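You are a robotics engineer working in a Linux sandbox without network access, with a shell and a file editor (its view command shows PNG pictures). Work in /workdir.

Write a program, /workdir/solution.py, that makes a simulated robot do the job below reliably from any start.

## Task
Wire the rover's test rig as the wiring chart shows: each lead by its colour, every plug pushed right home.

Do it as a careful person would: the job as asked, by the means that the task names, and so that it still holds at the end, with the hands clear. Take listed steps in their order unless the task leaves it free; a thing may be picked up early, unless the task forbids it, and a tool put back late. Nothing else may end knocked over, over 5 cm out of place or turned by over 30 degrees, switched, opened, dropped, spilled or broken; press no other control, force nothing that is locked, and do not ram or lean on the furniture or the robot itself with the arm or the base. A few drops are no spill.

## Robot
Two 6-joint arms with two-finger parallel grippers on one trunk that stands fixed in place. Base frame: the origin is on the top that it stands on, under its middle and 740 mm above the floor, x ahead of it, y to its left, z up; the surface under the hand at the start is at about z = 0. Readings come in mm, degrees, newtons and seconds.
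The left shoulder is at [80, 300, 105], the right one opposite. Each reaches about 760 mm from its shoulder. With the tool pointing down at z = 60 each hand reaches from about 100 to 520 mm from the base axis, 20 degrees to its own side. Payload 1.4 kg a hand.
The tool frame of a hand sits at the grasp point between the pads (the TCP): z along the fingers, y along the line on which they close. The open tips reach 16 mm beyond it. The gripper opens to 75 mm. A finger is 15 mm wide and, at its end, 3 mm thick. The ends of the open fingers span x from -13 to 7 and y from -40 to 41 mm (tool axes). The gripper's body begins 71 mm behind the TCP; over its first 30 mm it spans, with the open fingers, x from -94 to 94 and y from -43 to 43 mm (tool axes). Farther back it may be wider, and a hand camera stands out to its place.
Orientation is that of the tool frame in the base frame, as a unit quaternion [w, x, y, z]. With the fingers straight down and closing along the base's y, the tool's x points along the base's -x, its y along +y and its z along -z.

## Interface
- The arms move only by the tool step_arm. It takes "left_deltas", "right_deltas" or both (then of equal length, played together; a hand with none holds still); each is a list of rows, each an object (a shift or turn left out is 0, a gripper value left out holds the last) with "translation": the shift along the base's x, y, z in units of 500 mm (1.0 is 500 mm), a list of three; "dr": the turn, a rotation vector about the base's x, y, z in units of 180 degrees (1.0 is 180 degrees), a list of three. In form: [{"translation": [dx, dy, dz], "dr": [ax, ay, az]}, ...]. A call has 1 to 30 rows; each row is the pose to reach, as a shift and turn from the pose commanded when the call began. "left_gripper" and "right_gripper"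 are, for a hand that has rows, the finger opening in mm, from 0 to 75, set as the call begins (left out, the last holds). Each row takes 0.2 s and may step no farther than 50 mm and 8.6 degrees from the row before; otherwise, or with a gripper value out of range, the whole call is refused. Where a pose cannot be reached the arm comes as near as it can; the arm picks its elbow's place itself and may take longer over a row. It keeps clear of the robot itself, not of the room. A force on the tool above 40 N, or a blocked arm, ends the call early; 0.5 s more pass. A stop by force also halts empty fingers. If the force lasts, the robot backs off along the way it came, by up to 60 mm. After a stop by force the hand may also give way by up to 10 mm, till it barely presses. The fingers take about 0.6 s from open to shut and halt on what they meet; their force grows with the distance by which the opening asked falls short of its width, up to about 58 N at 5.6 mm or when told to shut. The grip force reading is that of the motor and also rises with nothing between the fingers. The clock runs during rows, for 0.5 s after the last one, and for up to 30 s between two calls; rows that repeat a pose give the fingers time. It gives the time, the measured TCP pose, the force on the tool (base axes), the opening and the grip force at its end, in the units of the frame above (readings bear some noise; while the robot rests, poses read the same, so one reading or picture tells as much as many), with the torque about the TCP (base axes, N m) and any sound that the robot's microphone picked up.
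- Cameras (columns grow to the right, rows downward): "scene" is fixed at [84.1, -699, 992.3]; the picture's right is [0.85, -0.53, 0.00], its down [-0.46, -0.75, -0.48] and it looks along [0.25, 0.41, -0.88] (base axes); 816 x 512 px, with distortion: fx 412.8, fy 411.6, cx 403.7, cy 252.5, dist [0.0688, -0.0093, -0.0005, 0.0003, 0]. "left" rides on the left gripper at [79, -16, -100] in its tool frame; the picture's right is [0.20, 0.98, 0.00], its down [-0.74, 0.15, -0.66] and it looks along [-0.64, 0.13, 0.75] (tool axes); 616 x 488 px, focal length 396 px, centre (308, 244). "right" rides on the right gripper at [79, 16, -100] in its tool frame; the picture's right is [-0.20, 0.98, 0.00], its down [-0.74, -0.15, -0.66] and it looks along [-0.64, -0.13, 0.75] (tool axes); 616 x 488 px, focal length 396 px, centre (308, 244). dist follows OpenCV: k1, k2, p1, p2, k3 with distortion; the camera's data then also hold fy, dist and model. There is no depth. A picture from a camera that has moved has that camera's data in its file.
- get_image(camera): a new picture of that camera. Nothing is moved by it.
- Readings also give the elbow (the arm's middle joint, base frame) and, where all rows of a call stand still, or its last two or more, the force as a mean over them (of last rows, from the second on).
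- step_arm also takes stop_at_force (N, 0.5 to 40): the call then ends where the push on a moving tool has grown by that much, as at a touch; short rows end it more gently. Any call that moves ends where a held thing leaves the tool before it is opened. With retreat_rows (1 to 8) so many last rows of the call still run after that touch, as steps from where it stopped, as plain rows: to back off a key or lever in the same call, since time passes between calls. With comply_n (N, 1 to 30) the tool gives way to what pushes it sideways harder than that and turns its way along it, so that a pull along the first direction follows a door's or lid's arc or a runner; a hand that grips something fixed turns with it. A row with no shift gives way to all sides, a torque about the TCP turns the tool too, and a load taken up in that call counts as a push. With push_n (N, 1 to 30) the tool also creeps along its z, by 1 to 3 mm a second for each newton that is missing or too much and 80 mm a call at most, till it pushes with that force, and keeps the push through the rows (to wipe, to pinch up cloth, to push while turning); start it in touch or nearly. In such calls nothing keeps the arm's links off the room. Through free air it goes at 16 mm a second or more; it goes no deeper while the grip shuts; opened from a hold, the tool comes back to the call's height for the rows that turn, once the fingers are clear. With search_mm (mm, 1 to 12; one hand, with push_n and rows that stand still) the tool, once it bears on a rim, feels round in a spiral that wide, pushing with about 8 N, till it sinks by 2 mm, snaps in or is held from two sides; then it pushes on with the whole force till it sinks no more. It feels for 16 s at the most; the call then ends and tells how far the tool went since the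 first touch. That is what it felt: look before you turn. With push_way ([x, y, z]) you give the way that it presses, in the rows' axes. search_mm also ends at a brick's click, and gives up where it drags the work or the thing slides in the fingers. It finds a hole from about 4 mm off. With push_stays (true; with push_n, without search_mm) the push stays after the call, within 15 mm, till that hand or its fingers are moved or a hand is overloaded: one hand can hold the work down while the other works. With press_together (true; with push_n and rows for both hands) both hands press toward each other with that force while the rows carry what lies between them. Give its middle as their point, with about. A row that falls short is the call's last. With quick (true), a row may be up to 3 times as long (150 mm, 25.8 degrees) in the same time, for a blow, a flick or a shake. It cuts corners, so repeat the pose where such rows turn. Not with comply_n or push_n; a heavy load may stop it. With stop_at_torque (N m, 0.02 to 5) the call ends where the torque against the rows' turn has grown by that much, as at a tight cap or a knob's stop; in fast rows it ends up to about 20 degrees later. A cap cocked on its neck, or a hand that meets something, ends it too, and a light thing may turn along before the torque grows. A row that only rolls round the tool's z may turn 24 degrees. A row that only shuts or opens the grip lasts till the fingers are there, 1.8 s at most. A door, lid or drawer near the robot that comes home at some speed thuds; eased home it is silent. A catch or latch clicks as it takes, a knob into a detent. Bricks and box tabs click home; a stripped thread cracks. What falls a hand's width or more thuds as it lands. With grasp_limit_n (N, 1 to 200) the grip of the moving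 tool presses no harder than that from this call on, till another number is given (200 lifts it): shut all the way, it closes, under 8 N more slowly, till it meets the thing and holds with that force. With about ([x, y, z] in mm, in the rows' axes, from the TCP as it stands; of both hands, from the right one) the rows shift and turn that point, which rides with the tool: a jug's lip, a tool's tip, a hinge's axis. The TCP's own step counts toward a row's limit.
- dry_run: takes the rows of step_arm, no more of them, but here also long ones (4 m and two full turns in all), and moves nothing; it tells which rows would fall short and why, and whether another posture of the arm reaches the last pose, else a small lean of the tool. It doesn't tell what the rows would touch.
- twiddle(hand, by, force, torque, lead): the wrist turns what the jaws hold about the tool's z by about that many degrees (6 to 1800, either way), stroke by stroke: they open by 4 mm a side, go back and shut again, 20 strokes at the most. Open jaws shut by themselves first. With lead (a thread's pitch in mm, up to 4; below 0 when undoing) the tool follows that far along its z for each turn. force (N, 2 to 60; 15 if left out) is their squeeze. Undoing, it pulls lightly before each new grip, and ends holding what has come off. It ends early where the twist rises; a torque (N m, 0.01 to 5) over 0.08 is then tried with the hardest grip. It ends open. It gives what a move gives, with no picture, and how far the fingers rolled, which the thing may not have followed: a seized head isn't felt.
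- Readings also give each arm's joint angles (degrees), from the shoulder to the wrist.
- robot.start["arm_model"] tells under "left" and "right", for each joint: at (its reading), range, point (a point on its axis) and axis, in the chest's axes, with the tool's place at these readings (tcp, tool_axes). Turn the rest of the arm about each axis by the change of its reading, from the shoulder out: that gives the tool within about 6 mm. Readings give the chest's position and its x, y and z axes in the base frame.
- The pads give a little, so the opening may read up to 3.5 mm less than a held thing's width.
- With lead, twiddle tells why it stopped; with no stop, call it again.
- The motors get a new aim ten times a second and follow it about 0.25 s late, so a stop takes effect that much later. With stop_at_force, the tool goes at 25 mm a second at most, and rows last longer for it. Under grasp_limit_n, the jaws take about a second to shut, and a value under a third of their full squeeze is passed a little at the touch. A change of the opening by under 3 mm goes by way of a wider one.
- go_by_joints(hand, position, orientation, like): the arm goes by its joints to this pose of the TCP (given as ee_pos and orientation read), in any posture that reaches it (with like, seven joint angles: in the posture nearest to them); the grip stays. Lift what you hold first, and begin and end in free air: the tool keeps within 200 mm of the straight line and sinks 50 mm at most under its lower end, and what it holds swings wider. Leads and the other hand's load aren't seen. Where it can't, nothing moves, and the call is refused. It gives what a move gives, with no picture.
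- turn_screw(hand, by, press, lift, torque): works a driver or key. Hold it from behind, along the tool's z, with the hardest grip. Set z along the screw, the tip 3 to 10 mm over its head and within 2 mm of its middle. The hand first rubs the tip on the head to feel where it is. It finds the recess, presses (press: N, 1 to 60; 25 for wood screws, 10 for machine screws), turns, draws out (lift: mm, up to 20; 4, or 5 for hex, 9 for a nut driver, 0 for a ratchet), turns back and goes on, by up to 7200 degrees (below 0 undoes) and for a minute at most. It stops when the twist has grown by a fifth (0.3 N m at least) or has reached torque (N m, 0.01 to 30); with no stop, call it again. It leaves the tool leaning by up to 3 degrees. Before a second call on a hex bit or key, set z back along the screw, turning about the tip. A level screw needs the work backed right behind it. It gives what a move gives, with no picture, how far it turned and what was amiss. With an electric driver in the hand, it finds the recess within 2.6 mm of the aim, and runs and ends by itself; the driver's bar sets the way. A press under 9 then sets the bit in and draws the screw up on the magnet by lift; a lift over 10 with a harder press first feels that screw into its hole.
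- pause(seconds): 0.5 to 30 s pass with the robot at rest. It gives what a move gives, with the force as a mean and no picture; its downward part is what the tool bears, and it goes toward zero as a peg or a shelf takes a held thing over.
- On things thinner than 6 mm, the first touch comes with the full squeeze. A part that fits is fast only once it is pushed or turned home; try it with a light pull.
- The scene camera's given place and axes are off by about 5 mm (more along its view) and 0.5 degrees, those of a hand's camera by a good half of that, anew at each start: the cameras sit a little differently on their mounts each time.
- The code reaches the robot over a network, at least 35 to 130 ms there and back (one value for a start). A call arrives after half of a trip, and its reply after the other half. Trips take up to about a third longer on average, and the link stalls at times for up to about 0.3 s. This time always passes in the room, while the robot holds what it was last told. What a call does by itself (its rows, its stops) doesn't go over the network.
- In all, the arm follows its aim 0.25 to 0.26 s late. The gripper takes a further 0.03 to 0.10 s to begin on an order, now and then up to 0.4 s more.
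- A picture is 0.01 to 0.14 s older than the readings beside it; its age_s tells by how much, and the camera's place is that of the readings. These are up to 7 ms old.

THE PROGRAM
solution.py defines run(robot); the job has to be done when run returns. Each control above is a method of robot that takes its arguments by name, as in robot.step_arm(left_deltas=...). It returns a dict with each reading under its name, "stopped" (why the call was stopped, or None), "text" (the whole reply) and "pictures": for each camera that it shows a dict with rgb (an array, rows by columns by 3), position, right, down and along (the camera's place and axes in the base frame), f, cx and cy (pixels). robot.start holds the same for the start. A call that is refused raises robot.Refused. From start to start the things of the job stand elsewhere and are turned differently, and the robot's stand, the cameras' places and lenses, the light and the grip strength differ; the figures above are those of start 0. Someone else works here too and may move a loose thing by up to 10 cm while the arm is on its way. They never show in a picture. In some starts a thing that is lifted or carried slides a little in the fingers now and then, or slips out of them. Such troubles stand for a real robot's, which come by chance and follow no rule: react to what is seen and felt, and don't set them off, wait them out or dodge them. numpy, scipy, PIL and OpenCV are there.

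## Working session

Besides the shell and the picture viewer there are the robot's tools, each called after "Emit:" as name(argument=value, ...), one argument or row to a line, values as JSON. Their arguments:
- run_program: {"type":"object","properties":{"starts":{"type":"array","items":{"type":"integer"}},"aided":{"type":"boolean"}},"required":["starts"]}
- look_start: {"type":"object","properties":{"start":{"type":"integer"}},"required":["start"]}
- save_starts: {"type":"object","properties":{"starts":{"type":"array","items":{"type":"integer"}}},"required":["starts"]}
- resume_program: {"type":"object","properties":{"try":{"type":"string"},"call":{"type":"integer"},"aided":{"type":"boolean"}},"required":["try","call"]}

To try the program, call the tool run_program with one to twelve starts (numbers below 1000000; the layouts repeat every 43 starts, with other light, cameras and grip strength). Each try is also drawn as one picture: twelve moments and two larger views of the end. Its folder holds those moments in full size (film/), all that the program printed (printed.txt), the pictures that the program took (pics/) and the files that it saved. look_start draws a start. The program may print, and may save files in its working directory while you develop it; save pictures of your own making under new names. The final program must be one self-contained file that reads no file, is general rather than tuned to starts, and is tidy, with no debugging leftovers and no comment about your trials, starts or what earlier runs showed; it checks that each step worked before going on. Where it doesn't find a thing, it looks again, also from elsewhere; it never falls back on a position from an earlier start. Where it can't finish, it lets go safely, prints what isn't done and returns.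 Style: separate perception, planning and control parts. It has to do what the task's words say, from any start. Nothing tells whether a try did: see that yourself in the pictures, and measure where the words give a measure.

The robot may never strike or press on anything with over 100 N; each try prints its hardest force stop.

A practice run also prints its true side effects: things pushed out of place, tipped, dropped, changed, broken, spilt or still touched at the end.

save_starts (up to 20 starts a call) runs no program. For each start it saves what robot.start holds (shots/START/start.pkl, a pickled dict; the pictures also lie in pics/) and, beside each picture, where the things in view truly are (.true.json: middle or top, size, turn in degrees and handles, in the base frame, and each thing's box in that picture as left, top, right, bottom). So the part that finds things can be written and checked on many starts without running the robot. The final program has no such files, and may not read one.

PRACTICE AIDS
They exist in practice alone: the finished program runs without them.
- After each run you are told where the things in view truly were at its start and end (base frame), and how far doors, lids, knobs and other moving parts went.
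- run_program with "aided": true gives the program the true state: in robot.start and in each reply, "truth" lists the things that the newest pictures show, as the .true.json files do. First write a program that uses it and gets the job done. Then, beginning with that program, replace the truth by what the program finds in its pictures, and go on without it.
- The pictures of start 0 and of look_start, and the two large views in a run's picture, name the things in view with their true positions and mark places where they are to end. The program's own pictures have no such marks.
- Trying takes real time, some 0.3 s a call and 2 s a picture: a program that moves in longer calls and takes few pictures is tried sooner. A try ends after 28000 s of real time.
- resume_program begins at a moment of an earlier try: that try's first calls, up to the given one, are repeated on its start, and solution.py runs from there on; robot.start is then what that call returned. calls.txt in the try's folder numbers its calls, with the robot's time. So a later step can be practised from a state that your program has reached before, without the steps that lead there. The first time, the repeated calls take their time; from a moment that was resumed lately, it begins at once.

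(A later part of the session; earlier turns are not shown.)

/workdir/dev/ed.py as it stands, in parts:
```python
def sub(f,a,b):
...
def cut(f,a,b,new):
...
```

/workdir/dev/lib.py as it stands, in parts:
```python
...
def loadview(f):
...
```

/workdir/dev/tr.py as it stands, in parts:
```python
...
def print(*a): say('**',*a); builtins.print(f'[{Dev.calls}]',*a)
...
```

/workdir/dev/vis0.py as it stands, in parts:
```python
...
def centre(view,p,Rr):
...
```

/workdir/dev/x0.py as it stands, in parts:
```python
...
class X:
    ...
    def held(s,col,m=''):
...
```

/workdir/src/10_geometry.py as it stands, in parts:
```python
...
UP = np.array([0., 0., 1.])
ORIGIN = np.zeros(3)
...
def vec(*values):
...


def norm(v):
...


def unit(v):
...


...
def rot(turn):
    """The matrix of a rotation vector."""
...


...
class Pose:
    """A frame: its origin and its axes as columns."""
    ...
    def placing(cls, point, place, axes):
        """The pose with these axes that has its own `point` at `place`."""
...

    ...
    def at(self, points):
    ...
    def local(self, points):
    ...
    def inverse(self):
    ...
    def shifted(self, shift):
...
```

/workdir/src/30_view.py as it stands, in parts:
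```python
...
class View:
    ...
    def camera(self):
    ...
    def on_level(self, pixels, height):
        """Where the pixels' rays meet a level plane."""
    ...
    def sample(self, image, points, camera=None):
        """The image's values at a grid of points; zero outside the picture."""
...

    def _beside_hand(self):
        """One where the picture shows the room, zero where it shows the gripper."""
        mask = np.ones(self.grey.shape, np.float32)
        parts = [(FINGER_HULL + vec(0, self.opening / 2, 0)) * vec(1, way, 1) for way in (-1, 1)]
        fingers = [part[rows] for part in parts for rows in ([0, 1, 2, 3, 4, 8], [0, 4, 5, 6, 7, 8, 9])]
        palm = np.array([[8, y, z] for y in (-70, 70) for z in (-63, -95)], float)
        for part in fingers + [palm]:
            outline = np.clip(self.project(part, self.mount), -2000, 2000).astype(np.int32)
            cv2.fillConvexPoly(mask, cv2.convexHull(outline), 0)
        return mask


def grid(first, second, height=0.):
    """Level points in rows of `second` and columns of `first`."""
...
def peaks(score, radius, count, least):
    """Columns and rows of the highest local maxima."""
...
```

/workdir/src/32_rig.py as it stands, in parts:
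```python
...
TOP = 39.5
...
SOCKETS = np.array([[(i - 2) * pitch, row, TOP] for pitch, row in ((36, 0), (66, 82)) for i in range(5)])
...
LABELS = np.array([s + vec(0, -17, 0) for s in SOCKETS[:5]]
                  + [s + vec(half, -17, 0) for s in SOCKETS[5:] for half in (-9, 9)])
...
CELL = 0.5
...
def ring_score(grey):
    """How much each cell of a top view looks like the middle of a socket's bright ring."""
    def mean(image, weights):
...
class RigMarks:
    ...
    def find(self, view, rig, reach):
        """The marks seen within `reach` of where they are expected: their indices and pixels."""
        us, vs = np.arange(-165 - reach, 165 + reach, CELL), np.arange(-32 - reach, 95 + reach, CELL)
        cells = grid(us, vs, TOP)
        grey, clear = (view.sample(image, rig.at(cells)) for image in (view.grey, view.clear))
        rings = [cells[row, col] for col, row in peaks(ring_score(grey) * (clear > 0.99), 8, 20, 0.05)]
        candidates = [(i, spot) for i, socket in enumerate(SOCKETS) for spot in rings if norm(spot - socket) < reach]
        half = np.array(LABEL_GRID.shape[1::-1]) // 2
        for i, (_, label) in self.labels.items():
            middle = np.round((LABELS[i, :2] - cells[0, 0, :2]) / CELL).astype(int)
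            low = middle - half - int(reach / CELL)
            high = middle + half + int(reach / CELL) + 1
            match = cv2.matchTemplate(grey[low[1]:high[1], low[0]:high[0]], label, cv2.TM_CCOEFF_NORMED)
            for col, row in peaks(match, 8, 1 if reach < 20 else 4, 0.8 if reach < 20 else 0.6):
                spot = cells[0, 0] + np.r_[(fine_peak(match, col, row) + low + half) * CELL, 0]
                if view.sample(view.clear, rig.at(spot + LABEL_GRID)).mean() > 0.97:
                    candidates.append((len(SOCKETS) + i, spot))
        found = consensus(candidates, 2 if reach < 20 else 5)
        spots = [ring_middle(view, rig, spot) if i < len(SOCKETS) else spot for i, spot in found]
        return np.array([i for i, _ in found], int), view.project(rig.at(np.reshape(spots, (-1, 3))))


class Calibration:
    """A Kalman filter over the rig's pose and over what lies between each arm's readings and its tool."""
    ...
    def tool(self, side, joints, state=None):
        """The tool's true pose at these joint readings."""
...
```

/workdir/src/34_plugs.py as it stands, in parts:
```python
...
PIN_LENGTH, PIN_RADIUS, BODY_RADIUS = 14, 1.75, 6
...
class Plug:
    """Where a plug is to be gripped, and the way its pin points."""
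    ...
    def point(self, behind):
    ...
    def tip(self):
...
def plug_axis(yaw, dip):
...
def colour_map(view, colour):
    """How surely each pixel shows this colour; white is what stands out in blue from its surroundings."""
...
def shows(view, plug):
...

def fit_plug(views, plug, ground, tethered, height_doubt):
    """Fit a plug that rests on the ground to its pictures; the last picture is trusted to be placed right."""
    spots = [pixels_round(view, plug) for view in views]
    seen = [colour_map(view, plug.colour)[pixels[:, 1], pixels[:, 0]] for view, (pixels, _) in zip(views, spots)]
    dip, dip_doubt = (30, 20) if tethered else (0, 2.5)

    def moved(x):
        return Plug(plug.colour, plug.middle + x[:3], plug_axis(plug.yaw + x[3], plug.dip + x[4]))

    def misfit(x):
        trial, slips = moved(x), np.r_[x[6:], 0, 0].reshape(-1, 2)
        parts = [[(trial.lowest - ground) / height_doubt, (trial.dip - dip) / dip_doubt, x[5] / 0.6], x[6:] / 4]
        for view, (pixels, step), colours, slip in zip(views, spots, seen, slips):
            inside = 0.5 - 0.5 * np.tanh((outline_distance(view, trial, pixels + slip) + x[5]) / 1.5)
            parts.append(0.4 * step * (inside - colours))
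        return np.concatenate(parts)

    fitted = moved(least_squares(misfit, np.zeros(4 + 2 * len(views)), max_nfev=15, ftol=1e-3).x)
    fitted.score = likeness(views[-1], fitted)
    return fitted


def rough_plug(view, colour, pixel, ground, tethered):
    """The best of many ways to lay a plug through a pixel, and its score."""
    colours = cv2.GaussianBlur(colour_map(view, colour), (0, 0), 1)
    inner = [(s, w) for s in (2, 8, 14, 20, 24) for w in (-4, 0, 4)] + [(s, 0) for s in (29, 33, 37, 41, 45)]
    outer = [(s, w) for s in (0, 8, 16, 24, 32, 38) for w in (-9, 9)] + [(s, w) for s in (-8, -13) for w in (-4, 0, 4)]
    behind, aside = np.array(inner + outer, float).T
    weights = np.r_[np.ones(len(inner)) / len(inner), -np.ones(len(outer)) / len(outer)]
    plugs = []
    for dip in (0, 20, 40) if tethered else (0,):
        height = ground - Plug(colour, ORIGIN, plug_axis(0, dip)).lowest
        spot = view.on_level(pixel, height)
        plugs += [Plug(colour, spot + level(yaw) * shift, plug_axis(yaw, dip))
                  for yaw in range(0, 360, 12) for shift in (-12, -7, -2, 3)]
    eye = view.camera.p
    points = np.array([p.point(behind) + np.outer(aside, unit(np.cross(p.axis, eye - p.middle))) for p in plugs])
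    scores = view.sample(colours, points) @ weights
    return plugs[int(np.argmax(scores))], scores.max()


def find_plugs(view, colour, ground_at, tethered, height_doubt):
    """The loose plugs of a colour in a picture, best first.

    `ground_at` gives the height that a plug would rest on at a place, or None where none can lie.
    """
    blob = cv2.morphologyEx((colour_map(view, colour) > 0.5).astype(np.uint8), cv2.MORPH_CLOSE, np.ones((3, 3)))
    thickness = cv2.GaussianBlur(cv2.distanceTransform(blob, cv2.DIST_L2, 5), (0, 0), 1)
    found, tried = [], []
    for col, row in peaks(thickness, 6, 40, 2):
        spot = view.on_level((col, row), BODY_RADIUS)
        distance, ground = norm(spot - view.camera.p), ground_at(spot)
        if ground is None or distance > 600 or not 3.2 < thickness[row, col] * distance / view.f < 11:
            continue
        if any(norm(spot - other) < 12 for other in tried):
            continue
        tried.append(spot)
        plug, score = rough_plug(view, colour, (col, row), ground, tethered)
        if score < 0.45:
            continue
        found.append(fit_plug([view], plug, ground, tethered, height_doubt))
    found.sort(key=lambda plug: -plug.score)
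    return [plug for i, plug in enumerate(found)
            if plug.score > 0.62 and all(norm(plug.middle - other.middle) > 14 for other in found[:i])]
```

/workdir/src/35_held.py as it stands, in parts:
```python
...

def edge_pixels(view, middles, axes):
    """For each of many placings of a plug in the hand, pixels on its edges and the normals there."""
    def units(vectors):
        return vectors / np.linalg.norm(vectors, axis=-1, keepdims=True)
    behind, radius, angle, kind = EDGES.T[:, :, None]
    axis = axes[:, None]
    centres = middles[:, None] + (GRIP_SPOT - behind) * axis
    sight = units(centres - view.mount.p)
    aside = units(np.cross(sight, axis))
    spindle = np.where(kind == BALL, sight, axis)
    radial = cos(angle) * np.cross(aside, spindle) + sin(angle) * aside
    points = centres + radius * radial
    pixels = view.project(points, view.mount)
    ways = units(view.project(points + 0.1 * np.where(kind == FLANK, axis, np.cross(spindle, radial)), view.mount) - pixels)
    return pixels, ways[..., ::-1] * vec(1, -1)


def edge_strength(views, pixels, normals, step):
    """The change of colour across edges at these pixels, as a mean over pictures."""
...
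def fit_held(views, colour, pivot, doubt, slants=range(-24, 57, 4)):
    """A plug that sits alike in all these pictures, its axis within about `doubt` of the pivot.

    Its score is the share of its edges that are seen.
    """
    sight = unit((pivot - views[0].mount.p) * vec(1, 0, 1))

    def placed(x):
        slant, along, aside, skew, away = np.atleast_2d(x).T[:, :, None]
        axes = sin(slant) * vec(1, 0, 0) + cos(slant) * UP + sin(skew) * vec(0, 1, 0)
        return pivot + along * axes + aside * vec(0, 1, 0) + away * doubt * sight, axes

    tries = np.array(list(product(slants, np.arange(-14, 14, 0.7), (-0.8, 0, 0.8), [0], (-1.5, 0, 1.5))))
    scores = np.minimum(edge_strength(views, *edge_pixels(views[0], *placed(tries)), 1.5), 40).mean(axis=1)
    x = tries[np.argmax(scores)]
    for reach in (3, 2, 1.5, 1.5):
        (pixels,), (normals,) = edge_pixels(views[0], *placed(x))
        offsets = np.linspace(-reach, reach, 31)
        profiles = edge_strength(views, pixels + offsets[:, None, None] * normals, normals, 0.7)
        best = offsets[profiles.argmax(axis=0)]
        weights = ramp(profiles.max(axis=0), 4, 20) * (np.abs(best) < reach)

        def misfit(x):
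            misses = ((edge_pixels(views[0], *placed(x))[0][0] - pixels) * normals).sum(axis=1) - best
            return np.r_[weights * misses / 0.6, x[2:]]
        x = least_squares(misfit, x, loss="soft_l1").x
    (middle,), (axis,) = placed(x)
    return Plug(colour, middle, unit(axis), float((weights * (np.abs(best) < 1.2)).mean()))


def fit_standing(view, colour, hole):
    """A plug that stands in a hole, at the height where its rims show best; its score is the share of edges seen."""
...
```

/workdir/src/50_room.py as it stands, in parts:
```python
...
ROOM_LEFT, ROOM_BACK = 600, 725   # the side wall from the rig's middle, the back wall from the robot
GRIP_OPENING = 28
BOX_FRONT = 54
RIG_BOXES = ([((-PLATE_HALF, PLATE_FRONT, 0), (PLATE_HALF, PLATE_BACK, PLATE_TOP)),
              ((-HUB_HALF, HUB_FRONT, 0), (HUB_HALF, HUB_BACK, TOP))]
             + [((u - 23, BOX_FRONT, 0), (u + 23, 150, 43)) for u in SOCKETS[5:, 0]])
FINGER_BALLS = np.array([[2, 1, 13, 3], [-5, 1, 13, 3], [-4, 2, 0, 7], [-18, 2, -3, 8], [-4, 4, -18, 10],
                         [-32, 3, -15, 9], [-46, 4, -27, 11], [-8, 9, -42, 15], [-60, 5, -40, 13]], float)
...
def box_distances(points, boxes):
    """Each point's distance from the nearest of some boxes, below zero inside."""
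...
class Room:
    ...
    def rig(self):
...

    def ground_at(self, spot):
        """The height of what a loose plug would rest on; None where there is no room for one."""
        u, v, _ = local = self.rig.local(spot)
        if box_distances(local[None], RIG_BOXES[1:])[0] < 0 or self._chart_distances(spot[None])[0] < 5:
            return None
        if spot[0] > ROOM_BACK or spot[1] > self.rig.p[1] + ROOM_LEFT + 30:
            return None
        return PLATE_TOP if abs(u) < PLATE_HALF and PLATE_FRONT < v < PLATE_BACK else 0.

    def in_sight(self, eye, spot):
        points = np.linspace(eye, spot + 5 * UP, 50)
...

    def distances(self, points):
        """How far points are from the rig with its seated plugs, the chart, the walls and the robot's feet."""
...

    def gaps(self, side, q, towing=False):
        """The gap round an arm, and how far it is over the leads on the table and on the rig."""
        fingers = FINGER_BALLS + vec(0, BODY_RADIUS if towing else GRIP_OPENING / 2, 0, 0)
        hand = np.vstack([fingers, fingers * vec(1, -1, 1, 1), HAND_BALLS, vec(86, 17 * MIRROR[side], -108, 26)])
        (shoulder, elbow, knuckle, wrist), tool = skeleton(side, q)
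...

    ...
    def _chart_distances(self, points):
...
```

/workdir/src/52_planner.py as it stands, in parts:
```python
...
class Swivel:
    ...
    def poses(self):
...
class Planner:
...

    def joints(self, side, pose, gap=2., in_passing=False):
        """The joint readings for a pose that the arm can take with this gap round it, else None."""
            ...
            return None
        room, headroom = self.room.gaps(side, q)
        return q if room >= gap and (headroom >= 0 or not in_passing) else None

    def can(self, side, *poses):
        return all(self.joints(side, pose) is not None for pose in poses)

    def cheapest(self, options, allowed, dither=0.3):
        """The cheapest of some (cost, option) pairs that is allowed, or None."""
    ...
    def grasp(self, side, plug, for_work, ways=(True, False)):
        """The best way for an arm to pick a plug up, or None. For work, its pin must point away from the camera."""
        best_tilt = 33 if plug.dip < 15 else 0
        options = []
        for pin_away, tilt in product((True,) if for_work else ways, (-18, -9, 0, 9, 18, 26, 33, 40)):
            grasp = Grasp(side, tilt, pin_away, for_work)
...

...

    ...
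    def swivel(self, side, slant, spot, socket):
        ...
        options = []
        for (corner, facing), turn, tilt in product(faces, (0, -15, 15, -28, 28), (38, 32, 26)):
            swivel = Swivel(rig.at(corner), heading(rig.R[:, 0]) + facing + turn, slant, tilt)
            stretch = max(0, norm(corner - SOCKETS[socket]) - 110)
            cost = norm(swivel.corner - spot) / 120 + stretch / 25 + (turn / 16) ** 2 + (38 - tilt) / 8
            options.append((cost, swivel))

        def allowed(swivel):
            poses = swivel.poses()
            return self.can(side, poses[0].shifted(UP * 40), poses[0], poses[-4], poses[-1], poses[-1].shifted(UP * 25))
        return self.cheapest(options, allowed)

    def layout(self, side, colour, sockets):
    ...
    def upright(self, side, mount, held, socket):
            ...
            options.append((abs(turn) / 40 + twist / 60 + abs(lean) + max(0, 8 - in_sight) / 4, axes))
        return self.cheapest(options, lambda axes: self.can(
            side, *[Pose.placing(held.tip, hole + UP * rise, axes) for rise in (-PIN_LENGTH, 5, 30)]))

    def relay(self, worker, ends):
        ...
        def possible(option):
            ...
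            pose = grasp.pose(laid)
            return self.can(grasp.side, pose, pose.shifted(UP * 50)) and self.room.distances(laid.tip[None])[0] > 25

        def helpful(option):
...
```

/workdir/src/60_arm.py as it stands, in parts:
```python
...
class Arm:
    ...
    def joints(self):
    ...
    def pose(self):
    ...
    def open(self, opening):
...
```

```bash
cd /workdir; grep -l "search_mm" runs/*/solution.py; sed -n 120,200p runs/040*/log.txt | cut -c1-200; sed -n 785,798p runs/040*/calls.txt; ls runs/040*/views | tr '\n' ' '; cat dev/lib.py dev/vo.py dev/vz.py dev/s1.py
```

```text
runs/018_start12/solution.py
[964]    ! heard: snap
[965]     HOME yellow A depth 12.3 t 1567.9
[970] search [yellow[121.  18.   7.] rig[-177. -161.] y96 d10 s0.78]
[970] > pick right yellow[121.  18.   7.] rig[-177. -161.] y96 d10 s0.78 G(right t33 away)
[982]   < pick [yellow[122.  17.  10.] rig[-177. -160.] y94 d17 s0.79 G(right t0 away)] 1s
[982]   swivel S([-150.  -41.    0.] y-6 a-73 t38)
[1002]    sits True slant 23.5 s 14.2 mid [ 2.  -0.7  8.1] sc 0.64
[1014]      aim [-0.8  0.2] h 8.4 lag 1.9 landed [-6.2 -2.6] slant 21.7 s 12.4 mid [ 3.8 -0.2  5.5] sc 0.83 3
[1024]      aim [-0.2  0.2] h 3.6 lower True -0.4
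[1028]    ! heard: snap
[1029]     HOME yellow TILT SENSOR depth 13.5 t 1665.1
[1032] search [red[ 193. -593.    6.] rig[422. -26.] y-162 d-0 s0.91 red[ 475. -498.    7.] rig[300. 244.] y19 d-0 s0.89]
[1032] > pick right red[ 475. -498.    7.] rig[300. 244.] y19 d-0 s0.89 G(right t33 away)
[1045]   < pick [red[ 476. -498.    5.] rig[300. 246.] y19 d-0 s0.83 G(right t33 away)] 2s
[1045] > lay_out right L(LEFT MOTOR end [-265.  -54.])
[1048]   swivel S([-150.  -41.    0.] y-6 a-57 t32)
[1069]    sits True slant 17.6 s 17.6 mid [ 3.3 -0.7 11.4] sc 0.67
[1084]      aim [ 0.5 -1.3] h 10.6 lag 2.1 landed [-5.7 -4.6] slant 15.5 s 13.4 mid [ 6.5 -0.2  6.3] sc 0.84 3
[1098]      aim [ 0.  -0.6] h 3.5 lower True -2.2
[1102]    ! heard: snap
[1103]     HOME red LEFT MOTOR depth 13.6 t 1781.2
[1109] search [red[224. 128.  13.] rig[-299.  -64.] y93 d24 s0.86]
[1109] > pick right red[224. 128.  13.] rig[-299.  -64.] y93 d24 s0.86 G(right t9 away)
[1120]   < pick [red[226. 124.  13.] rig[-295.  -62.] y97 d18 s0.81 G(right t9 away)] 2s
[1120]   swivel S([-150.  -41.    0.] y-20 a-63 t38)
[1140]    sits True slant 15.6 s 19.0 mid [ 3.7 -0.3 12.8] sc 0.70
[1155]      aim [ 0.2 -1.7] h 7.9 lag 2.0 landed [-4.  -0.6] slant 14.5 s 17.4 mid [ 5.  -0.1 10.9] sc 0.80 3
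[1165]      aim [ 0.3 -0.1] h 4.1 lower True -0.4
[1171]    ! heard: snap
[1172]     HOME red B depth 10.1 t 1888.7
[1175] search [blue[143. 266.   4.] rig[-429. -156.] y-168 d0 s0.83 blue[435. 324.   5.] rig[-513.  129.] y12 d-1 s0.83]
[1175] > relay left blue[435. 324.   5.] rig[-513.  129.] y12 d-1 s0.83 G(left t0 away) blue[405.  43.   6.] rig[-230.  125.] y-20 d-0 s0.00
[1175] > pick left blue[435. 324.   5.] rig[-513.  129.] y12 d-1 s0.83 G(left t0 away)
[1190]   < pick [blue[430. 326.  -1.] rig[-515.  125.] y12 d1 s0.71 G(left t9 away)] 2s
[1195] search [blue[405.  43.   6.] rig[-230.  125.] y-20 d-0 s0.00 blue[183. 232.   4.] rig[-399. -113.] y139 d0 s0.00]
[1195] > pick right blue[405.  43.   6.] rig[-230.  125.] y-20 d-0 s0.00 G(right t33 away)
[1209]   < pick [blue[415.  38.   6.] rig[-226.  136.] y-27 d-1 s0.86 G(right t33 away)] 1s
[1209] > lay_out right L(RIGHT MOTOR end [288. -26.])
[1212]   swivel S([170.  10.   0.] y85 a-58 t32)
[1232]    sits True slant 2.2 s 15.7 mid [ 3.  -0.5 10.2] sc 0.71
[1245]      aim [ 0.4 -0. ] h 8.0 lag 1.7 landed [-6.3 -3. ] slant 2.1 s 11.7 mid [ 5.4 -0.3  6.1] sc 0.73 3
[1255]      aim [ 0.1 -0.3] h 4.2 lower True -0.9
[1259]    ! heard: snap
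[1260]     HOME blue RIGHT MOTOR depth 14.0 t 2034.3
[1265] search [blue[ 152. -425.    8.] rig[259. -84.] y-109 d17 s0.83]
[1265] > pick right blue[ 152. -425.    8.] rig[259. -84.] y-109 d17 s0.83 G(right t0 away)
[1275]   < pick [blue[ 151. -423.    4.] rig[257. -85.] y-109 d18 s0.50 G(right t33 away)] 2s
[1275]   swivel S([170.  10.   0.] y70 a-39 t38)
[1292]    sits True slant 11.9 s 16.0 mid [ 2.9 -0.4 10.1] sc 0.69
[1307]      aim [-1.6  0.5] h 8.9 lag 1.5 landed [-6.6 -4.8] slant 10.8 s 13.7 mid [ 4.7 -0.2  7.5] sc 0.80 3
[1316]      aim [-0.2  0. ] h 4.1 lower True -0.7
[1320]    ! heard: snap
[1321]     HOME blue E depth 13.6 t 2129.1
[1326] search [white[ 284. -200.   32.] rig[24. 27.] y-48 d33 s0.66]
[1326] > unplug right white 8
[1336]    ! heard: pop
[1338] > lay_out right L(C end [ -16. -189.])
[1342]    sits True slant 14.8 s 11.8 mid [ 1.8 -0.   6. ] sc 0.55
[1342] ** Trying again: socket C is out of reach.
[1344] > put_down right L(C end [ -16. -189.])
[1356] search [white[ 489. -155.    6.] rig[-41. 228.] y-89 d-1 s0.70 white[ 487. -128.    8.] rig[-67. 223.] y-97 d-2 s0.68]
[1356] ** Trying again: neither arm reaches the white lead.
[1364] search [white[ 489. -163.    6.] rig[-33. 229.] y-86 d-0 s0.70 white[ 487. -119.    7.] rig[-76. 222.] y-97 d-2 s0.68]
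[1364] ** Trying again: neither arm reaches the white lead.
[1372] search [white[ 489. -166.    6.] rig[-30. 229.] y-90 d-1 s0.69 white[487. -88.   7.] rig[-107.  219.] y83 d2 s0.69]
[1372] ** Trying again: neither arm reaches the white lead.
[1380] search [white[ 490. -166.    6.] rig[-29. 230.] y-89 d-1 s0.68 white[ 488. -136.    7.] rig[-59. 225.] y-97 d-2 s0.67]
[1380] ** Trying again: neither arm reaches the white lead.
[1388] search [white[ 489. -165.    6.] rig[-30. 228.] y-90 d-1 s0.69 white[ 487. -144.    7.] rig[-51. 225.] y-97 d-2 s0.68]
[1388] ** Trying again: neither arm reaches the white lead.
[1396] search [white[ 489. -167.    6.] rig[-28. 229.] y-88 d-1 s0.70 white[325.  -0.  25.] rig[-180.   50.] y-177 d2 s0.68]
[1396] > relay left white[325.  -0.  25.] rig[-180.   50.] y-177 d2 s0.68 G(left t9 toward) white[314.  51.   6.] rig[-230.   35.] y120 d-0 s0.00
[1396] > pick left white[325.  -0.  25.] rig[-180.   50.] y-177 d2 s0.68 G(left t9 toward)
[1398]   SETBACK in pick the white plug is not where it was seen
[1398]   SETBACK in relay the white plug is not where it was seen
[1398] ** Trying again: the white plug is not where it was seen.
[1406] search [white[339.  -3.  25.] rig[-178.   63.] y176 d2 s0.67]
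[1406] ** Trying again: neither arm reaches the white lead.
[1417] search [white[328.  -2.  26.] rig[-179.   53.] y-178 d2 s0.67]
[1417] ** Trying again: neither arm reaches the white lead.
[1427] search [white[328.  -2.  26.] rig[-179.   53.] y-177 d2 s0.67]
785 1269.5 s step_arm
786 1270.5 s step_arm
787 1271.6 s step_arm
788 1272.9 s step_arm
789 1274.2 s step_arm
790 1275.5 s step_arm
791 1276.8 s step_arm
792 1278.0 s step_arm
793 1279.2 s step_arm
794 1280.5 s step_arm
795 1281.7 s step_arm
796 1283.2 s step_arm
797 1284.6 s step_arm
798 1290.9 s step_arm
0004.pkl 0006.pkl 0009.pkl 0011.pkl 0013.pkl 0015.pkl 0017.pkl 0019.pkl 0021.pkl 0023.pkl 0026.pkl 0028.pkl 0031.pkl 0033.pkl 0036.pkl 0038.pkl 0041.pkl 0043.pkl 0045.pkl 0047.pkl 0058.pkl 0060.pkl 0072.pkl 0089.pkl 0091.pkl 0107.pkl 0115.pkl 0117.pkl 0120.pkl 0123.pkl 0125.pkl 0127.pkl 0130.pkl 0132.pkl 0134.pkl 0137.pkl 0139.pkl 0141.pkl 0143.pkl 0146.pkl 0149.pkl 0151.pkl 0153.pkl 0155.pkl 0158.pkl 0160.pkl 0163.pkl 0166.pkl 0169.pkl 0171.pkl 0173.pkl 0175.pkl 0187.pkl 0204.pkl 0206.pkl 0220.pkl 0238.pkl 0240.pkl 0242.pkl 0254.pkl 0276.pkl 0278.pkl 0289.pkl 0309.pkl 0311.pkl 0324.pkl 0326.pkl 0329.pkl 0332.pkl 0334.pkl 0351.pkl 0353.pkl 0366.pkl 0385.pkl 0387.pkl 0398.pkl 0416.pkl 0418.pkl 0420.pkl 0430.pkl 0448.pkl 0450.pkl 0478.pkl 0490.pkl 0500.pkl 0514.pkl 0531.pkl 0546.pkl 0571.pkl 0573.pkl 0575.pkl 0585.pkl 0605.pkl 0607.pkl 0639.pkl 0700.pkl 0702.pkl 0704.pkl 0706.pkl 0713.pkl 0715.pkl 0722.pkl 0724.pkl 0737.pkl 0755.pkl 0757.pkl 0770.pkl 0803.pkl 0805.pkl 0808.pkl 0811.pkl 0813.pkl 0815.pkl 0818.pkl 0821.pkl 0823.pkl 0834.pkl 0852.pkl 0854.pkl 0864.pkl 0889.pkl 0891.pkl 0894.pkl 0897.pkl 0899.pkl 0911.pkl 0930.pkl 0932.pkl 0944.pkl 0970.pkl 0972.pkl 0974.pkl 0984.pkl 1002.pkl 1004.pkl 1014.pkl 1034.pkl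 1036.pkl 1050.pkl 1069.pkl 1071.pkl 1084.pkl 1109.pkl 1112.pkl 1114.pkl 1122.pkl 1140.pkl 1142.pkl 1155.pkl 1178.pkl 1180.pkl 1198.pkl 1200.pkl 1214.pkl 1232.pkl 1234.pkl 1245.pkl 1265.pkl 1267.pkl 1269.pkl 1277.pkl 1292.pkl 1294.pkl 1307.pkl 1326.pkl 1328.pkl 1342.pkl 1351.pkl 1353.pkl 1356.pkl 1359.pkl 1361.pkl 1364.pkl 1367.pkl 1369.pkl 1372.pkl 1375.pkl 1377.pkl 1380.pkl 1383.pkl 1385.pkl 1388.pkl 1391.pkl 1393.pkl 1396.pkl 1398.pkl 1401.pkl 1403.pkl 1406.pkl 1409.pkl 1411.pkl 1414.pkl 1417.pkl 1419.pkl 1421.pkl 1424.pkl 1427.pkl 1429.pkl 1431.pkl 1434.pkl 1436.pkl 1439.pkl 1441.pkl 1444.pkl 1447.pkl 1449.pkl 1452.pkl 1455.pkl 1457.pkl 1460.pkl 1463.pkl 1465.pkl 1468.pkl 1471.pkl 1473.pkl 1476.pkl 1479.pkl 1481.pkl 1483.pkl 1486.pkl 1489.pkl 1491.pkl 1494.pkl 1497.pkl 1499.pkl 1502.pkl 1505.pkl 1507.pkl 1510.pkl 1513.pkl 1515.pkl 1518.pkl 1521.pkl 1523.pkl 1525.pkl 1528.pkl 1531.pkl 1533.pkl 1536.pkl 1539.pkl 1541.pkl 1544.pkl 1547.pkl 1549.pkl 1552.pkl 1555.pkl 1557.pkl 1560.pkl 1563.pkl 1565.pkl 1568.pkl 1571.pkl 1573.pkl 1576.pkl 1579.pkl 1581.pkl 1584.pkl 1587.pkl 1589.pkl 1592.pkl 1595.pkl 1597.pkl 1600.pkl 1603.pkl 1605.pkl 1608.pkl 1611.pkl 1613.pkl 1616.pkl 1619.pkl 1621.pkl 1623.pkl 1626.pkl 1629.pkl 1631.pkl 1634.pkl 1637.pkl 1639.pkl 1642.pkl 1645.pkl 1647.pkl 1650.pkl 1653.pkl 1655.pkl 1658.pkl 1661.pkl 1663.pkl 1665.pkl 1668.pkl 1671.pkl 1673.pkl 1675.pkl 1678.pkl 1681.pkl 1683.pkl 1685.pkl 1688.pkl import glob,pickle,sys,time,json; sys.path.insert(0,'/workdir'); from mont import mont
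for f in sorted(glob.glob('/workdir/src/*.py')): exec(compile(open(f).read(),f,'exec'))
np.set_printoptions(precision=2,suppress=True,linewidth=200)
def bgr(v,g=1.): return np.ascontiguousarray(np.clip(v.rgb[:,:,::-1]*g,0,255).astype('u1'))
def draw(im,v,p,col=(0,255,0),txt=''):
    px=np.clip(v.project(p.point([-14,0,16,28,46])),-999,2000).astype(int); cv2.line(im,px[0],px[-1],col,1); cv2.circle(im,px[0],2,(0,0,255),-1); cv2.circle(im,px[1],2,(255,0,0),-1)
    P,_=pixels_round(v,p); 
    if len(P):
        d=outline_distance(v,p,P); e=P[np.abs(d)<.6]; im[e[:,1],e[:,0]]=col
    cv2.putText(im,txt,px[2]+[14,0],0,.45,col,1)
def loadview(f):
    d=pickle.load(open(f,'rb')); v=View(dict(rgb=cv2.imdecode(d['rgb'],1),f=d['f'],cx=d['centre'][0]+.5,cy=d['centre'][1]+.5),d['side'],d['joints'],Pose(*d['mount']),d['opening']); v.tool=Pose(*d['tool']); v.d=d; v.rig=Calibration._rig(d['state']); return v
# vo.py run colour calls... : overlay of posterior sockets and fresh held fit
exec(open('/workdir/dev/lib.py').read())
run,col=sys.argv[1:3]; F=sorted(glob.glob(f'/workdir/runs/{run}*/views/*.pkl')); ims=[]; k=3; x0,y0,w,h=245,75,130,130
for n in sys.argv[3:]:
    i=[int(f[-8:-4]) for f in F].index(int(n)); v=loadview(F[i]); cal=Calibration(); cal.state=loadview(F[i+1]).d['state']; prior=v.tool; v.tool=cal.tool(v.side,v.joints); rig=cal.rig
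    H=fit_held([v],col,PIVOT+vec(3,0,0),range(-24,57,4)); im=cv2.resize(bgr(v,1.7)[y0:y0+h,x0:x0+w],None,fx=k,fy=k,interpolation=cv2.INTER_CUBIC); T=lambda p:np.round((p-[x0,y0]+.5)*k-.5).astype(int)
    for p in v.project(rig.at(SOCKETS)): cv2.circle(im,T(np.clip(p,-999,999)),2,(0,0,255),-1)
    for p in edge_pixels(v,H.middle[None],H.axis[None])[0][0]: cv2.circle(im,T(p),1,(0,255,255),-1)
    b=v.tool.at(H.point(TIP_BALL)); L=v.on_level(v.project(H.point(TIP_BALL),v.mount),TOP+PIN_RADIUS)
    print(n,'tilt %.1f'%np.degrees(np.arccos(-v.tool.R[2,2])),'slant %.1f s %.1f sc %.2f'%(slant_of(H),grip_spot(H),H.score),'ball',rig.local(b).round(1),'landed',rig.local(L)[:2].round(1),'cam',rig.local(v.camera.p).round(0),'upd',(v.tool.p-prior.p).round(1),'q',v.joints.round(0))
    cv2.putText(im,n,(4,12),0,.42,(0,255,255),1); ims.append(im)
mont(ims,3,'/workdir/v/m.png')
# vz.py run cols scale x y w h gain calls... : zoom of saved views
exec(open('/workdir/dev/lib.py').read())
run,cols,k=sys.argv[1],int(sys.argv[2]),float(sys.argv[3]); x,y,w,h=map(int,sys.argv[4:8]); g=float(sys.argv[8]); ims=[]
for n in sys.argv[9:]:
    v=loadview(glob.glob(f'/workdir/runs/{run}*/views/{int(n):04d}.pkl')[0]); im=cv2.resize(bgr(v,g)[y:y+h,x:x+w],None,fx=k,fy=k,interpolation=cv2.INTER_CUBIC); cv2.putText(im,n,(4,12),0,.42,(0,255,255),1); ims.append(im)
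mont(ims,cols,'/workdir/v/m.png')
exec(open('/workdir/dev/lib.py').read())
F=sorted(glob.glob(f'/workdir/runs/040*/views/*.pkl')); N=[int(f[-8:-4]) for f in F]
S={3:('green',234,0),6:('green',304,0),8:('white',700,3),0:('yellow',966,1),7:('yellow',1030,0),5:('red',1104,0),1:('red',1173,4),9:('blue',1261,0),4:('blue',1322,0)}
R={}
for i,n in enumerate(N[:-1]):
    if not 230<n<1500: continue
    v=loadview(F[i]); st=pickle.load(open(F[i+1],'rb'))['state']
    if np.allclose(st,v.d['state']): continue
    cal=Calibration(); cal.state=st; v.tool=cal.tool(v.side,v.joints)
    for k,(c,t0,g) in S.items():
        h=cal.rig.at(SOCKETS[k])
        if n>t0 and not(k==8 and n>1335) and shows(v,Plug(c,h+UP*16,-UP)) and norm(h-v.camera.p)<300:
            p=fit_standing(v,c,h); col=v.sample(colour_map(v,c),p.point([[4,8,12,16,20]])+5*unit((v.camera.p-h)*[1,1,0])).mean()
            R.setdefault(k,[]).append('%.1f/%.2f/%.1f'%(p.point(0)[2]-TOP,p.score,col))
for k,r in R.items(): print(k,S[k][0],'true',S[k][2],' '.join(r[:14]))
```

```bash
cd /workdir; cat dev/ed.py; cp -r src /tmp/src_040; cat > /tmp/e1.py <<'E'
exec(open('/workdir/dev/ed.py').read())
# ---- view: top view by homography
sub('30_view','''    def _beside_hand(self):''','''    def top_view(self, image, corner, cell, size):
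        """The image laid out in square cells on the x-y plane of the frame `corner`."""
        seen = self.camera.inverse() @ corner
        lens = np.array([[self.f, 0, self.centre[0]], [0, self.f, self.centre[1]], [0, 0, 1]])
        return cv2.warpPerspective(image, lens @ np.c_[seen.R[:, :2] * cell, seen.p], size,
                                   flags=cv2.INTER_LINEAR | cv2.WARP_INVERSE_MAP)

    def _beside_hand(self):''')
sub('32_rig','''        us, vs = np.arange(-165 - reach, 165 + reach, CELL), np.arange(-32 - reach, 95 + reach, CELL)
        cells = grid(us, vs, TOP)
        grey, clear = (view.sample(image, rig.at(cells)) for image in (view.grey, view.clear))
        rings = [cells[row, col] for col, row in peaks(ring_score(grey) * (clear > 0.99), 8, 20, 0.05)]
''','''        corner = vec(-165 - reach, -32 - reach, TOP)
        size = int((330 + 2 * reach) / CELL), int((127 + 2 * reach) / CELL)
        grey, clear = (view.top_view(image, Pose(rig.at(corner), rig.R), CELL, size)
                       for image in (view.grey, view.clear))
        rings = [corner + vec(*cell, 0) * CELL for cell in peaks(ring_score(grey) * (clear > 0.99), 8, 20, 0.05)]
''')
sub('32_rig','''(LABELS[i, :2] - cells[0, 0, :2])''','''(LABELS[i] - corner)[:2]''')
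sub('32_rig','''spot = cells[0, 0] + np.r_''','''spot = corner + np.r_''')
# ---- held
sub('35_held','''    tries = np.array(list(product(slants, np.arange(-14, 14, 0.7), (-0.8, 0, 0.8), [0], (-1.5, 0, 1.5))))
    scores = np.minimum(edge_strength(views, *edge_pixels(views[0], *placed(tries)), 1.5), 40).mean(axis=1)
    x = tries[np.argmax(scores)]
''','''    aways = (-1.5, 0, 1.5) if doubt > 1 else (0,)
    tries = np.array(list(product(slants, np.arange(-14, 14, 0.7), (-0.8, 0, 0.8), [0], aways)))
    scores = [np.minimum(edge_strength(views, *edge_pixels(views[0], *placed(some)), 1.5), 40).mean(axis=1)
              for some in np.split(tries, len(slants))]
    x = tries[np.argmax(scores)]
''')
sub('35_held','''def edge_pixels(''','''def uprighted(axes, held):
    """The tool axes nearest to these that point a held plug straight down."""
    return rot(np.degrees(np.cross(axes @ held.axis, -UP))) @ axes


def edge_pixels(''')
# ---- room
sub('50_room','''GRIP_OPENING = 28
''','''GRIP_OPENING, SOCKET_OPENING = 28, 21     # round a plug on the table, and round one on the rig
''')
cut('50_room','    def ground_at(self, spot):','    def in_sight(','''    def is_open(self, spot):
        """Whether a spot is on the open table, where a loose plug can lie."""
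        if box_distances(self.rig.local([spot * vec(1, 1, 0)]), RIG_BOXES)[0] < 10:
            return False
        return (self._chart_distances(spot[None])[0] > 20 and spot[0] < ROOM_BACK
                and spot[1] < self.rig.p[1] + ROOM_LEFT + 30)

''')
sub('50_room','''    def gaps(self, side, q, towing=False):
        """The gap round an arm, and how far it is over the leads on the table and on the rig."""
        fingers = FINGER_BALLS + vec(0, BODY_RADIUS if towing else GRIP_OPENING / 2, 0, 0)
''','''    def gaps(self, side, q, towing=False, opening=GRIP_OPENING):
        """The gap round an arm, and how far it is over the leads on the table and on the rig."""
        fingers = FINGER_BALLS + vec(0, BODY_RADIUS if towing else opening / 2, 0, 0)
''')
# ---- plugs: they lie on the table
sub('34_plugs','''def fit_plug(views, plug, ground, tethered, height_doubt):
    """Fit a plug that rests on the ground to its pictures;''','''def fit_plug(views, plug, tethered):
    """Fit a plug that rests on the table to its pictures;''')
sub('34_plugs','''(trial.lowest - ground) / height_doubt''','''trial.lowest / 4''')
sub('34_plugs','''def rough_plug(view, colour, pixel, ground, tethered):''','''def rough_plug(view, colour, pixel, tethered):''')
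sub('34_plugs','''        height = ground - Plug(colour, ORIGIN, plug_axis(0, dip)).lowest
        spot = view.on_level(pixel, height)
''','''        spot = view.on_level(pixel, -Plug(colour, ORIGIN, plug_axis(0, dip)).lowest)
''')
cut('34_plugs','def find_plugs(','    blob = cv2','''def find_plugs(view, colour, is_open, tethered):
    """The loose plugs of a colour in a picture, best first; `is_open` tells where one can lie."""
''')
sub('34_plugs','''        distance, ground = norm(spot - view.camera.p), ground_at(spot)
        if ground is None or distance > 600 or not 3.2 < thickness[row, col] * distance / view.f < 11:
''','''        distance = norm(spot - view.camera.p)
        if distance > 600 or not 3.2 < thickness[row, col] * distance / view.f < 11 or not is_open(spot):
''')
sub('34_plugs','''(col, row), ground, tethered)
        if score < 0.45:
            continue
        found.append(fit_plug([view], plug, ground, tethered, height_doubt))
    found.sort(key=lambda plug: -plug.score)
''','''(col, row), tethered)
        if score > 0.45:
            found.append(fit_plug([view], plug, tethered))
    found = sorted((plug for plug in found if is_open(plug.middle)), key=lambda plug: -plug.score)
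''')
# ---- planner
sub('52_planner','''    def joints(self, side, pose, gap=2., in_passing=False):''','''    def joints(self, side, pose, gap=2., in_passing=False, opening=GRIP_OPENING):''')
sub('52_planner','''self.room.gaps(side, q)
''','''self.room.gaps(side, q, opening=opening)
''')
sub('52_planner','''    def can(self, side, *poses):
        return all(self.joints(side, pose) is not None for pose in poses)
''','''    def can(self, side, *poses, **room):
        return all(self.joints(side, pose, **room) is not None for pose in poses)
''')
sub('52_planner','''        best_tilt = 33 if plug.dip < 15 else 0
''','''        best_tilt = 22 - plug.dip
''')
sub('52_planner','''(-18, -9, 0, 9, 18, 26, 33, 40)''','''(-18, -9, 0, 7, 14, 22, 28, 34, 40)''')
sub('52_planner','''(0, -15, 15, -28, 28), (38, 32, 26)):''','''(0, -15, 15, -28, 28), (34, 38, 29)):''')
sub('52_planner','''(38 - tilt) / 8''','''abs(34 - tilt) / 8''')
sub('52_planner','''            return self.can(side, poses[0].shifted(UP * 40), poses[0], poses[-4], poses[-1], poses[-1].shifted(UP * 25))
''','''            return self.can(side, poses[0].shifted(UP * 40), poses[0], poses[-4], poses[-1],
                            poses[-1].shifted(UP * 25), opening=SOCKET_OPENING)
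''')
sub('52_planner','''        return self.cheapest(options, lambda axes: self.can(
            side, *[Pose.placing(held.tip, hole + UP * rise, axes) for rise in (-PIN_LENGTH, 5, 30)]))
''','''        for gap in (2, -3, -8):
            axes = self.cheapest(options, lambda axes: self.can(
                side, *[Pose.placing(held.tip, hole + UP * rise, axes) for rise in (-PIN_LENGTH, 5, 30)],
                gap=gap, opening=SOCKET_OPENING))
            if axes is not None:
                return axes
        return None
''')
sub('52_planner','''            return self.can(grasp.side, pose, pose.shifted(UP * 50)) and self.room.distances(laid.tip[None])[0] > 25
''','''            return self.can(grasp.side, pose, pose.shifted(UP * 50)) and self.room.distances(laid.tip[None])[0] > 25
''')
E
python3 /tmp/e1.py; grep -n "ground" src/*.py | grep -v "ground_red\|ground_blue"
```

```text
def sub(f,a,b):
    f=f if '/' in f else [__import__('glob').glob(f'/workdir/src/{f}*')][0][0]
    s=open(f).read(); assert s.count(a)==1,(f,a[:70],s.count(a)); open(f,'w').write(s.replace(a,b))
def cut(f,a,b,new):
    "replace from a up to (not including) b; b None = end"
    f=f if '/' in f else [__import__('glob').glob(f'/workdir/src/{f}*')][0][0]
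    s=open(f).read(); assert s.count(a)==1,(f,a[:70],s.count(a)); i=s.index(a); j=len(s) if b is None else s.index(b,i+1); open(f,'w').write(s[:i]+new+s[j:])
src/70_scout.py:120:        def ground_at(spot):
src/70_scout.py:121:            return self.room.ground_at(spot) if self.room.in_sight(view.camera.p, spot) else None
src/70_scout.py:124:        found = find_plugs(view, colour, ground_at, tethered, 4)
src/70_scout.py:139:                         if self.room.ground_at(spot) is not None and all(norm(spot - old) > 30 for old in tried)
src/72_hands.py:32:        tethered, ground = self.room.anchor(plug.colour) is not None, self.room.ground_at(plug.tip) or 0
src/72_hands.py:34:        closer = fit_plug([first, self.scout.look(arm)], plug, ground, tethered, 4)
src/72_hands.py:40:        if plug.middle[2] - ground < 10:
```

```bash
cd /workdir; cat > dev/s2.py <<'E'
exec(open('/workdir/dev/lib.py').read())
F=sorted(glob.glob(f'/workdir/runs/040*/views/*.pkl')); N=[int(f[-8:-4]) for f in F]
S={3:('green',234,0),6:('green',304,0),8:('white',700,3),0:('yellow',966,1),7:('yellow',1030,0),5:('red',1104,0),1:('red',1173,4),9:('blue',1261,0),4:('blue',1322,0),2:('white',9999,0)}
R=[];E=[]
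for i,n in enumerate(N[:-1]):
    if not 200<n<1500: continue
    v=loadview(F[i]); st=pickle.load(open(F[i+1],'rb'))['state']
    if np.allclose(st,v.d['state']): continue
    cal=Calibration(); cal.state=st; v.tool=cal.tool(v.side,v.joints)
    for k,(c,t0,g) in S.items():
        h=cal.rig.at(SOCKETS[k]); d=v.camera.p-h
        if shows(v,Plug(c,h+UP*16,-UP)) and norm(d)<400:
            p=fit_standing(v,c,h); pts=p.point([[4,8,12,16,20]])+5*unit(d*[1,1,0]); col=v.sample(colour_map(v,c),pts).mean()
            br=v.sample(v.rgb[...,2],pts).mean()/np.median(v.rgb[...,2][v.clear>0])
            row=(k,n,norm(d),np.degrees(np.arcsin(unit(d)[2])),p.point(0)[2]-TOP-g,p.score,col,br)
            (R if n>t0 and not(k==8 and n>1335) else E).append(row)
R=np.array(R);E=np.array(E)
for a,b in ((0,170),(170,240),(240,300),(300,400)):
  for c,d in ((0,35),(35,48),(48,58),(58,90)):
    r=R[(R[:,2]>a)&(R[:,2]<=b)&(R[:,3]>c)&(R[:,3]<=d)]
    if len(r): g=r[r[:,5]>.3]; print((a,b),(c,d),len(r),len(g),'err pct',np.percentile(g[:,4],[5,25,50,75,95]) if len(g) else '', 'score',np.percentile(r[:,5],[5,50]))
for nm,A in (('seated',R),('empty',E)):
  for w in (0,1):
    r=A[(np.isin(A[:,0],(2,8))==w)&(A[:,2]<300)]; print(nm,'white' if w else 'colour',len(r),'score',np.percentile(r[:,5],[5,25,50,75,95]),'col',np.percentile(r[:,6],[5,25,50,75,95]),'br',np.percentile(r[:,7],[5,50,95]))
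E
time python3 dev/s2.py
```

```text
(0, 170) (0, 35) 7 7 err pct [-0.42 -0.25 -0.25 -0.25 -0.08] score [0.34 0.35]
(0, 170) (35, 48) 1 0 err pct  score [0.3 0.3]
(0, 170) (48, 58) 3 2 err pct [-0.49 -0.44 -0.38 -0.31 -0.26] score [0.28 0.45]
(170, 240) (0, 35) 24 20 err pct [-0.75 -0.5  -0.5  -0.25  0.61] score [0.11 0.42]
(170, 240) (35, 48) 14 13 err pct [-0.95 -0.25  0.    0.25  5.15] score [0.28 0.38]
(170, 240) (48, 58) 7 7 err pct [-0.25 -0.13  0.    0.25  0.6 ] score [0.4  0.47]
(170, 240) (58, 90) 2 1 err pct [-0.75 -0.75 -0.75 -0.75 -0.75] score [0.13 0.39]
(240, 300) (0, 35) 20 20 err pct [-2.13 -1.06 -0.5  -0.19  0.3 ] score [0.44 0.6 ]
(240, 300) (35, 48) 5 4 err pct [-0.21 -0.06  0.12  0.25  0.25] score [0.33 0.58]
(240, 300) (48, 58) 1 1 err pct [0.5 0.5 0.5 0.5 0.5] score [0.7 0.7]
(300, 400) (0, 35) 17 16 err pct [-5.   -1.57 -0.62  0.06  4.  ] score [0.29 0.55]
seated colour 71 score [0.16 0.35 0.42 0.55 0.68] col [0.21 0.8  1.   1.   1.  ] br [0.08 0.18 0.48]
seated white 13 score [0.49 0.6  0.62 0.64 0.66] col [0.   0.   0.   0.02 0.09] br [0.7  0.96 1.18]
empty colour 127 score [0.13 0.16 0.21 0.29 0.39] col [0. 0. 0. 0. 0.] br [0.24 0.95 2.19]
empty white 43 score [0.16 0.21 0.28 0.5  0.56] col [0.   0.07 0.28 0.39 0.58] br [0.37 0.97 1.55]
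real	0m14.196s
user	0m13.363s
sys	0m0.915s
```

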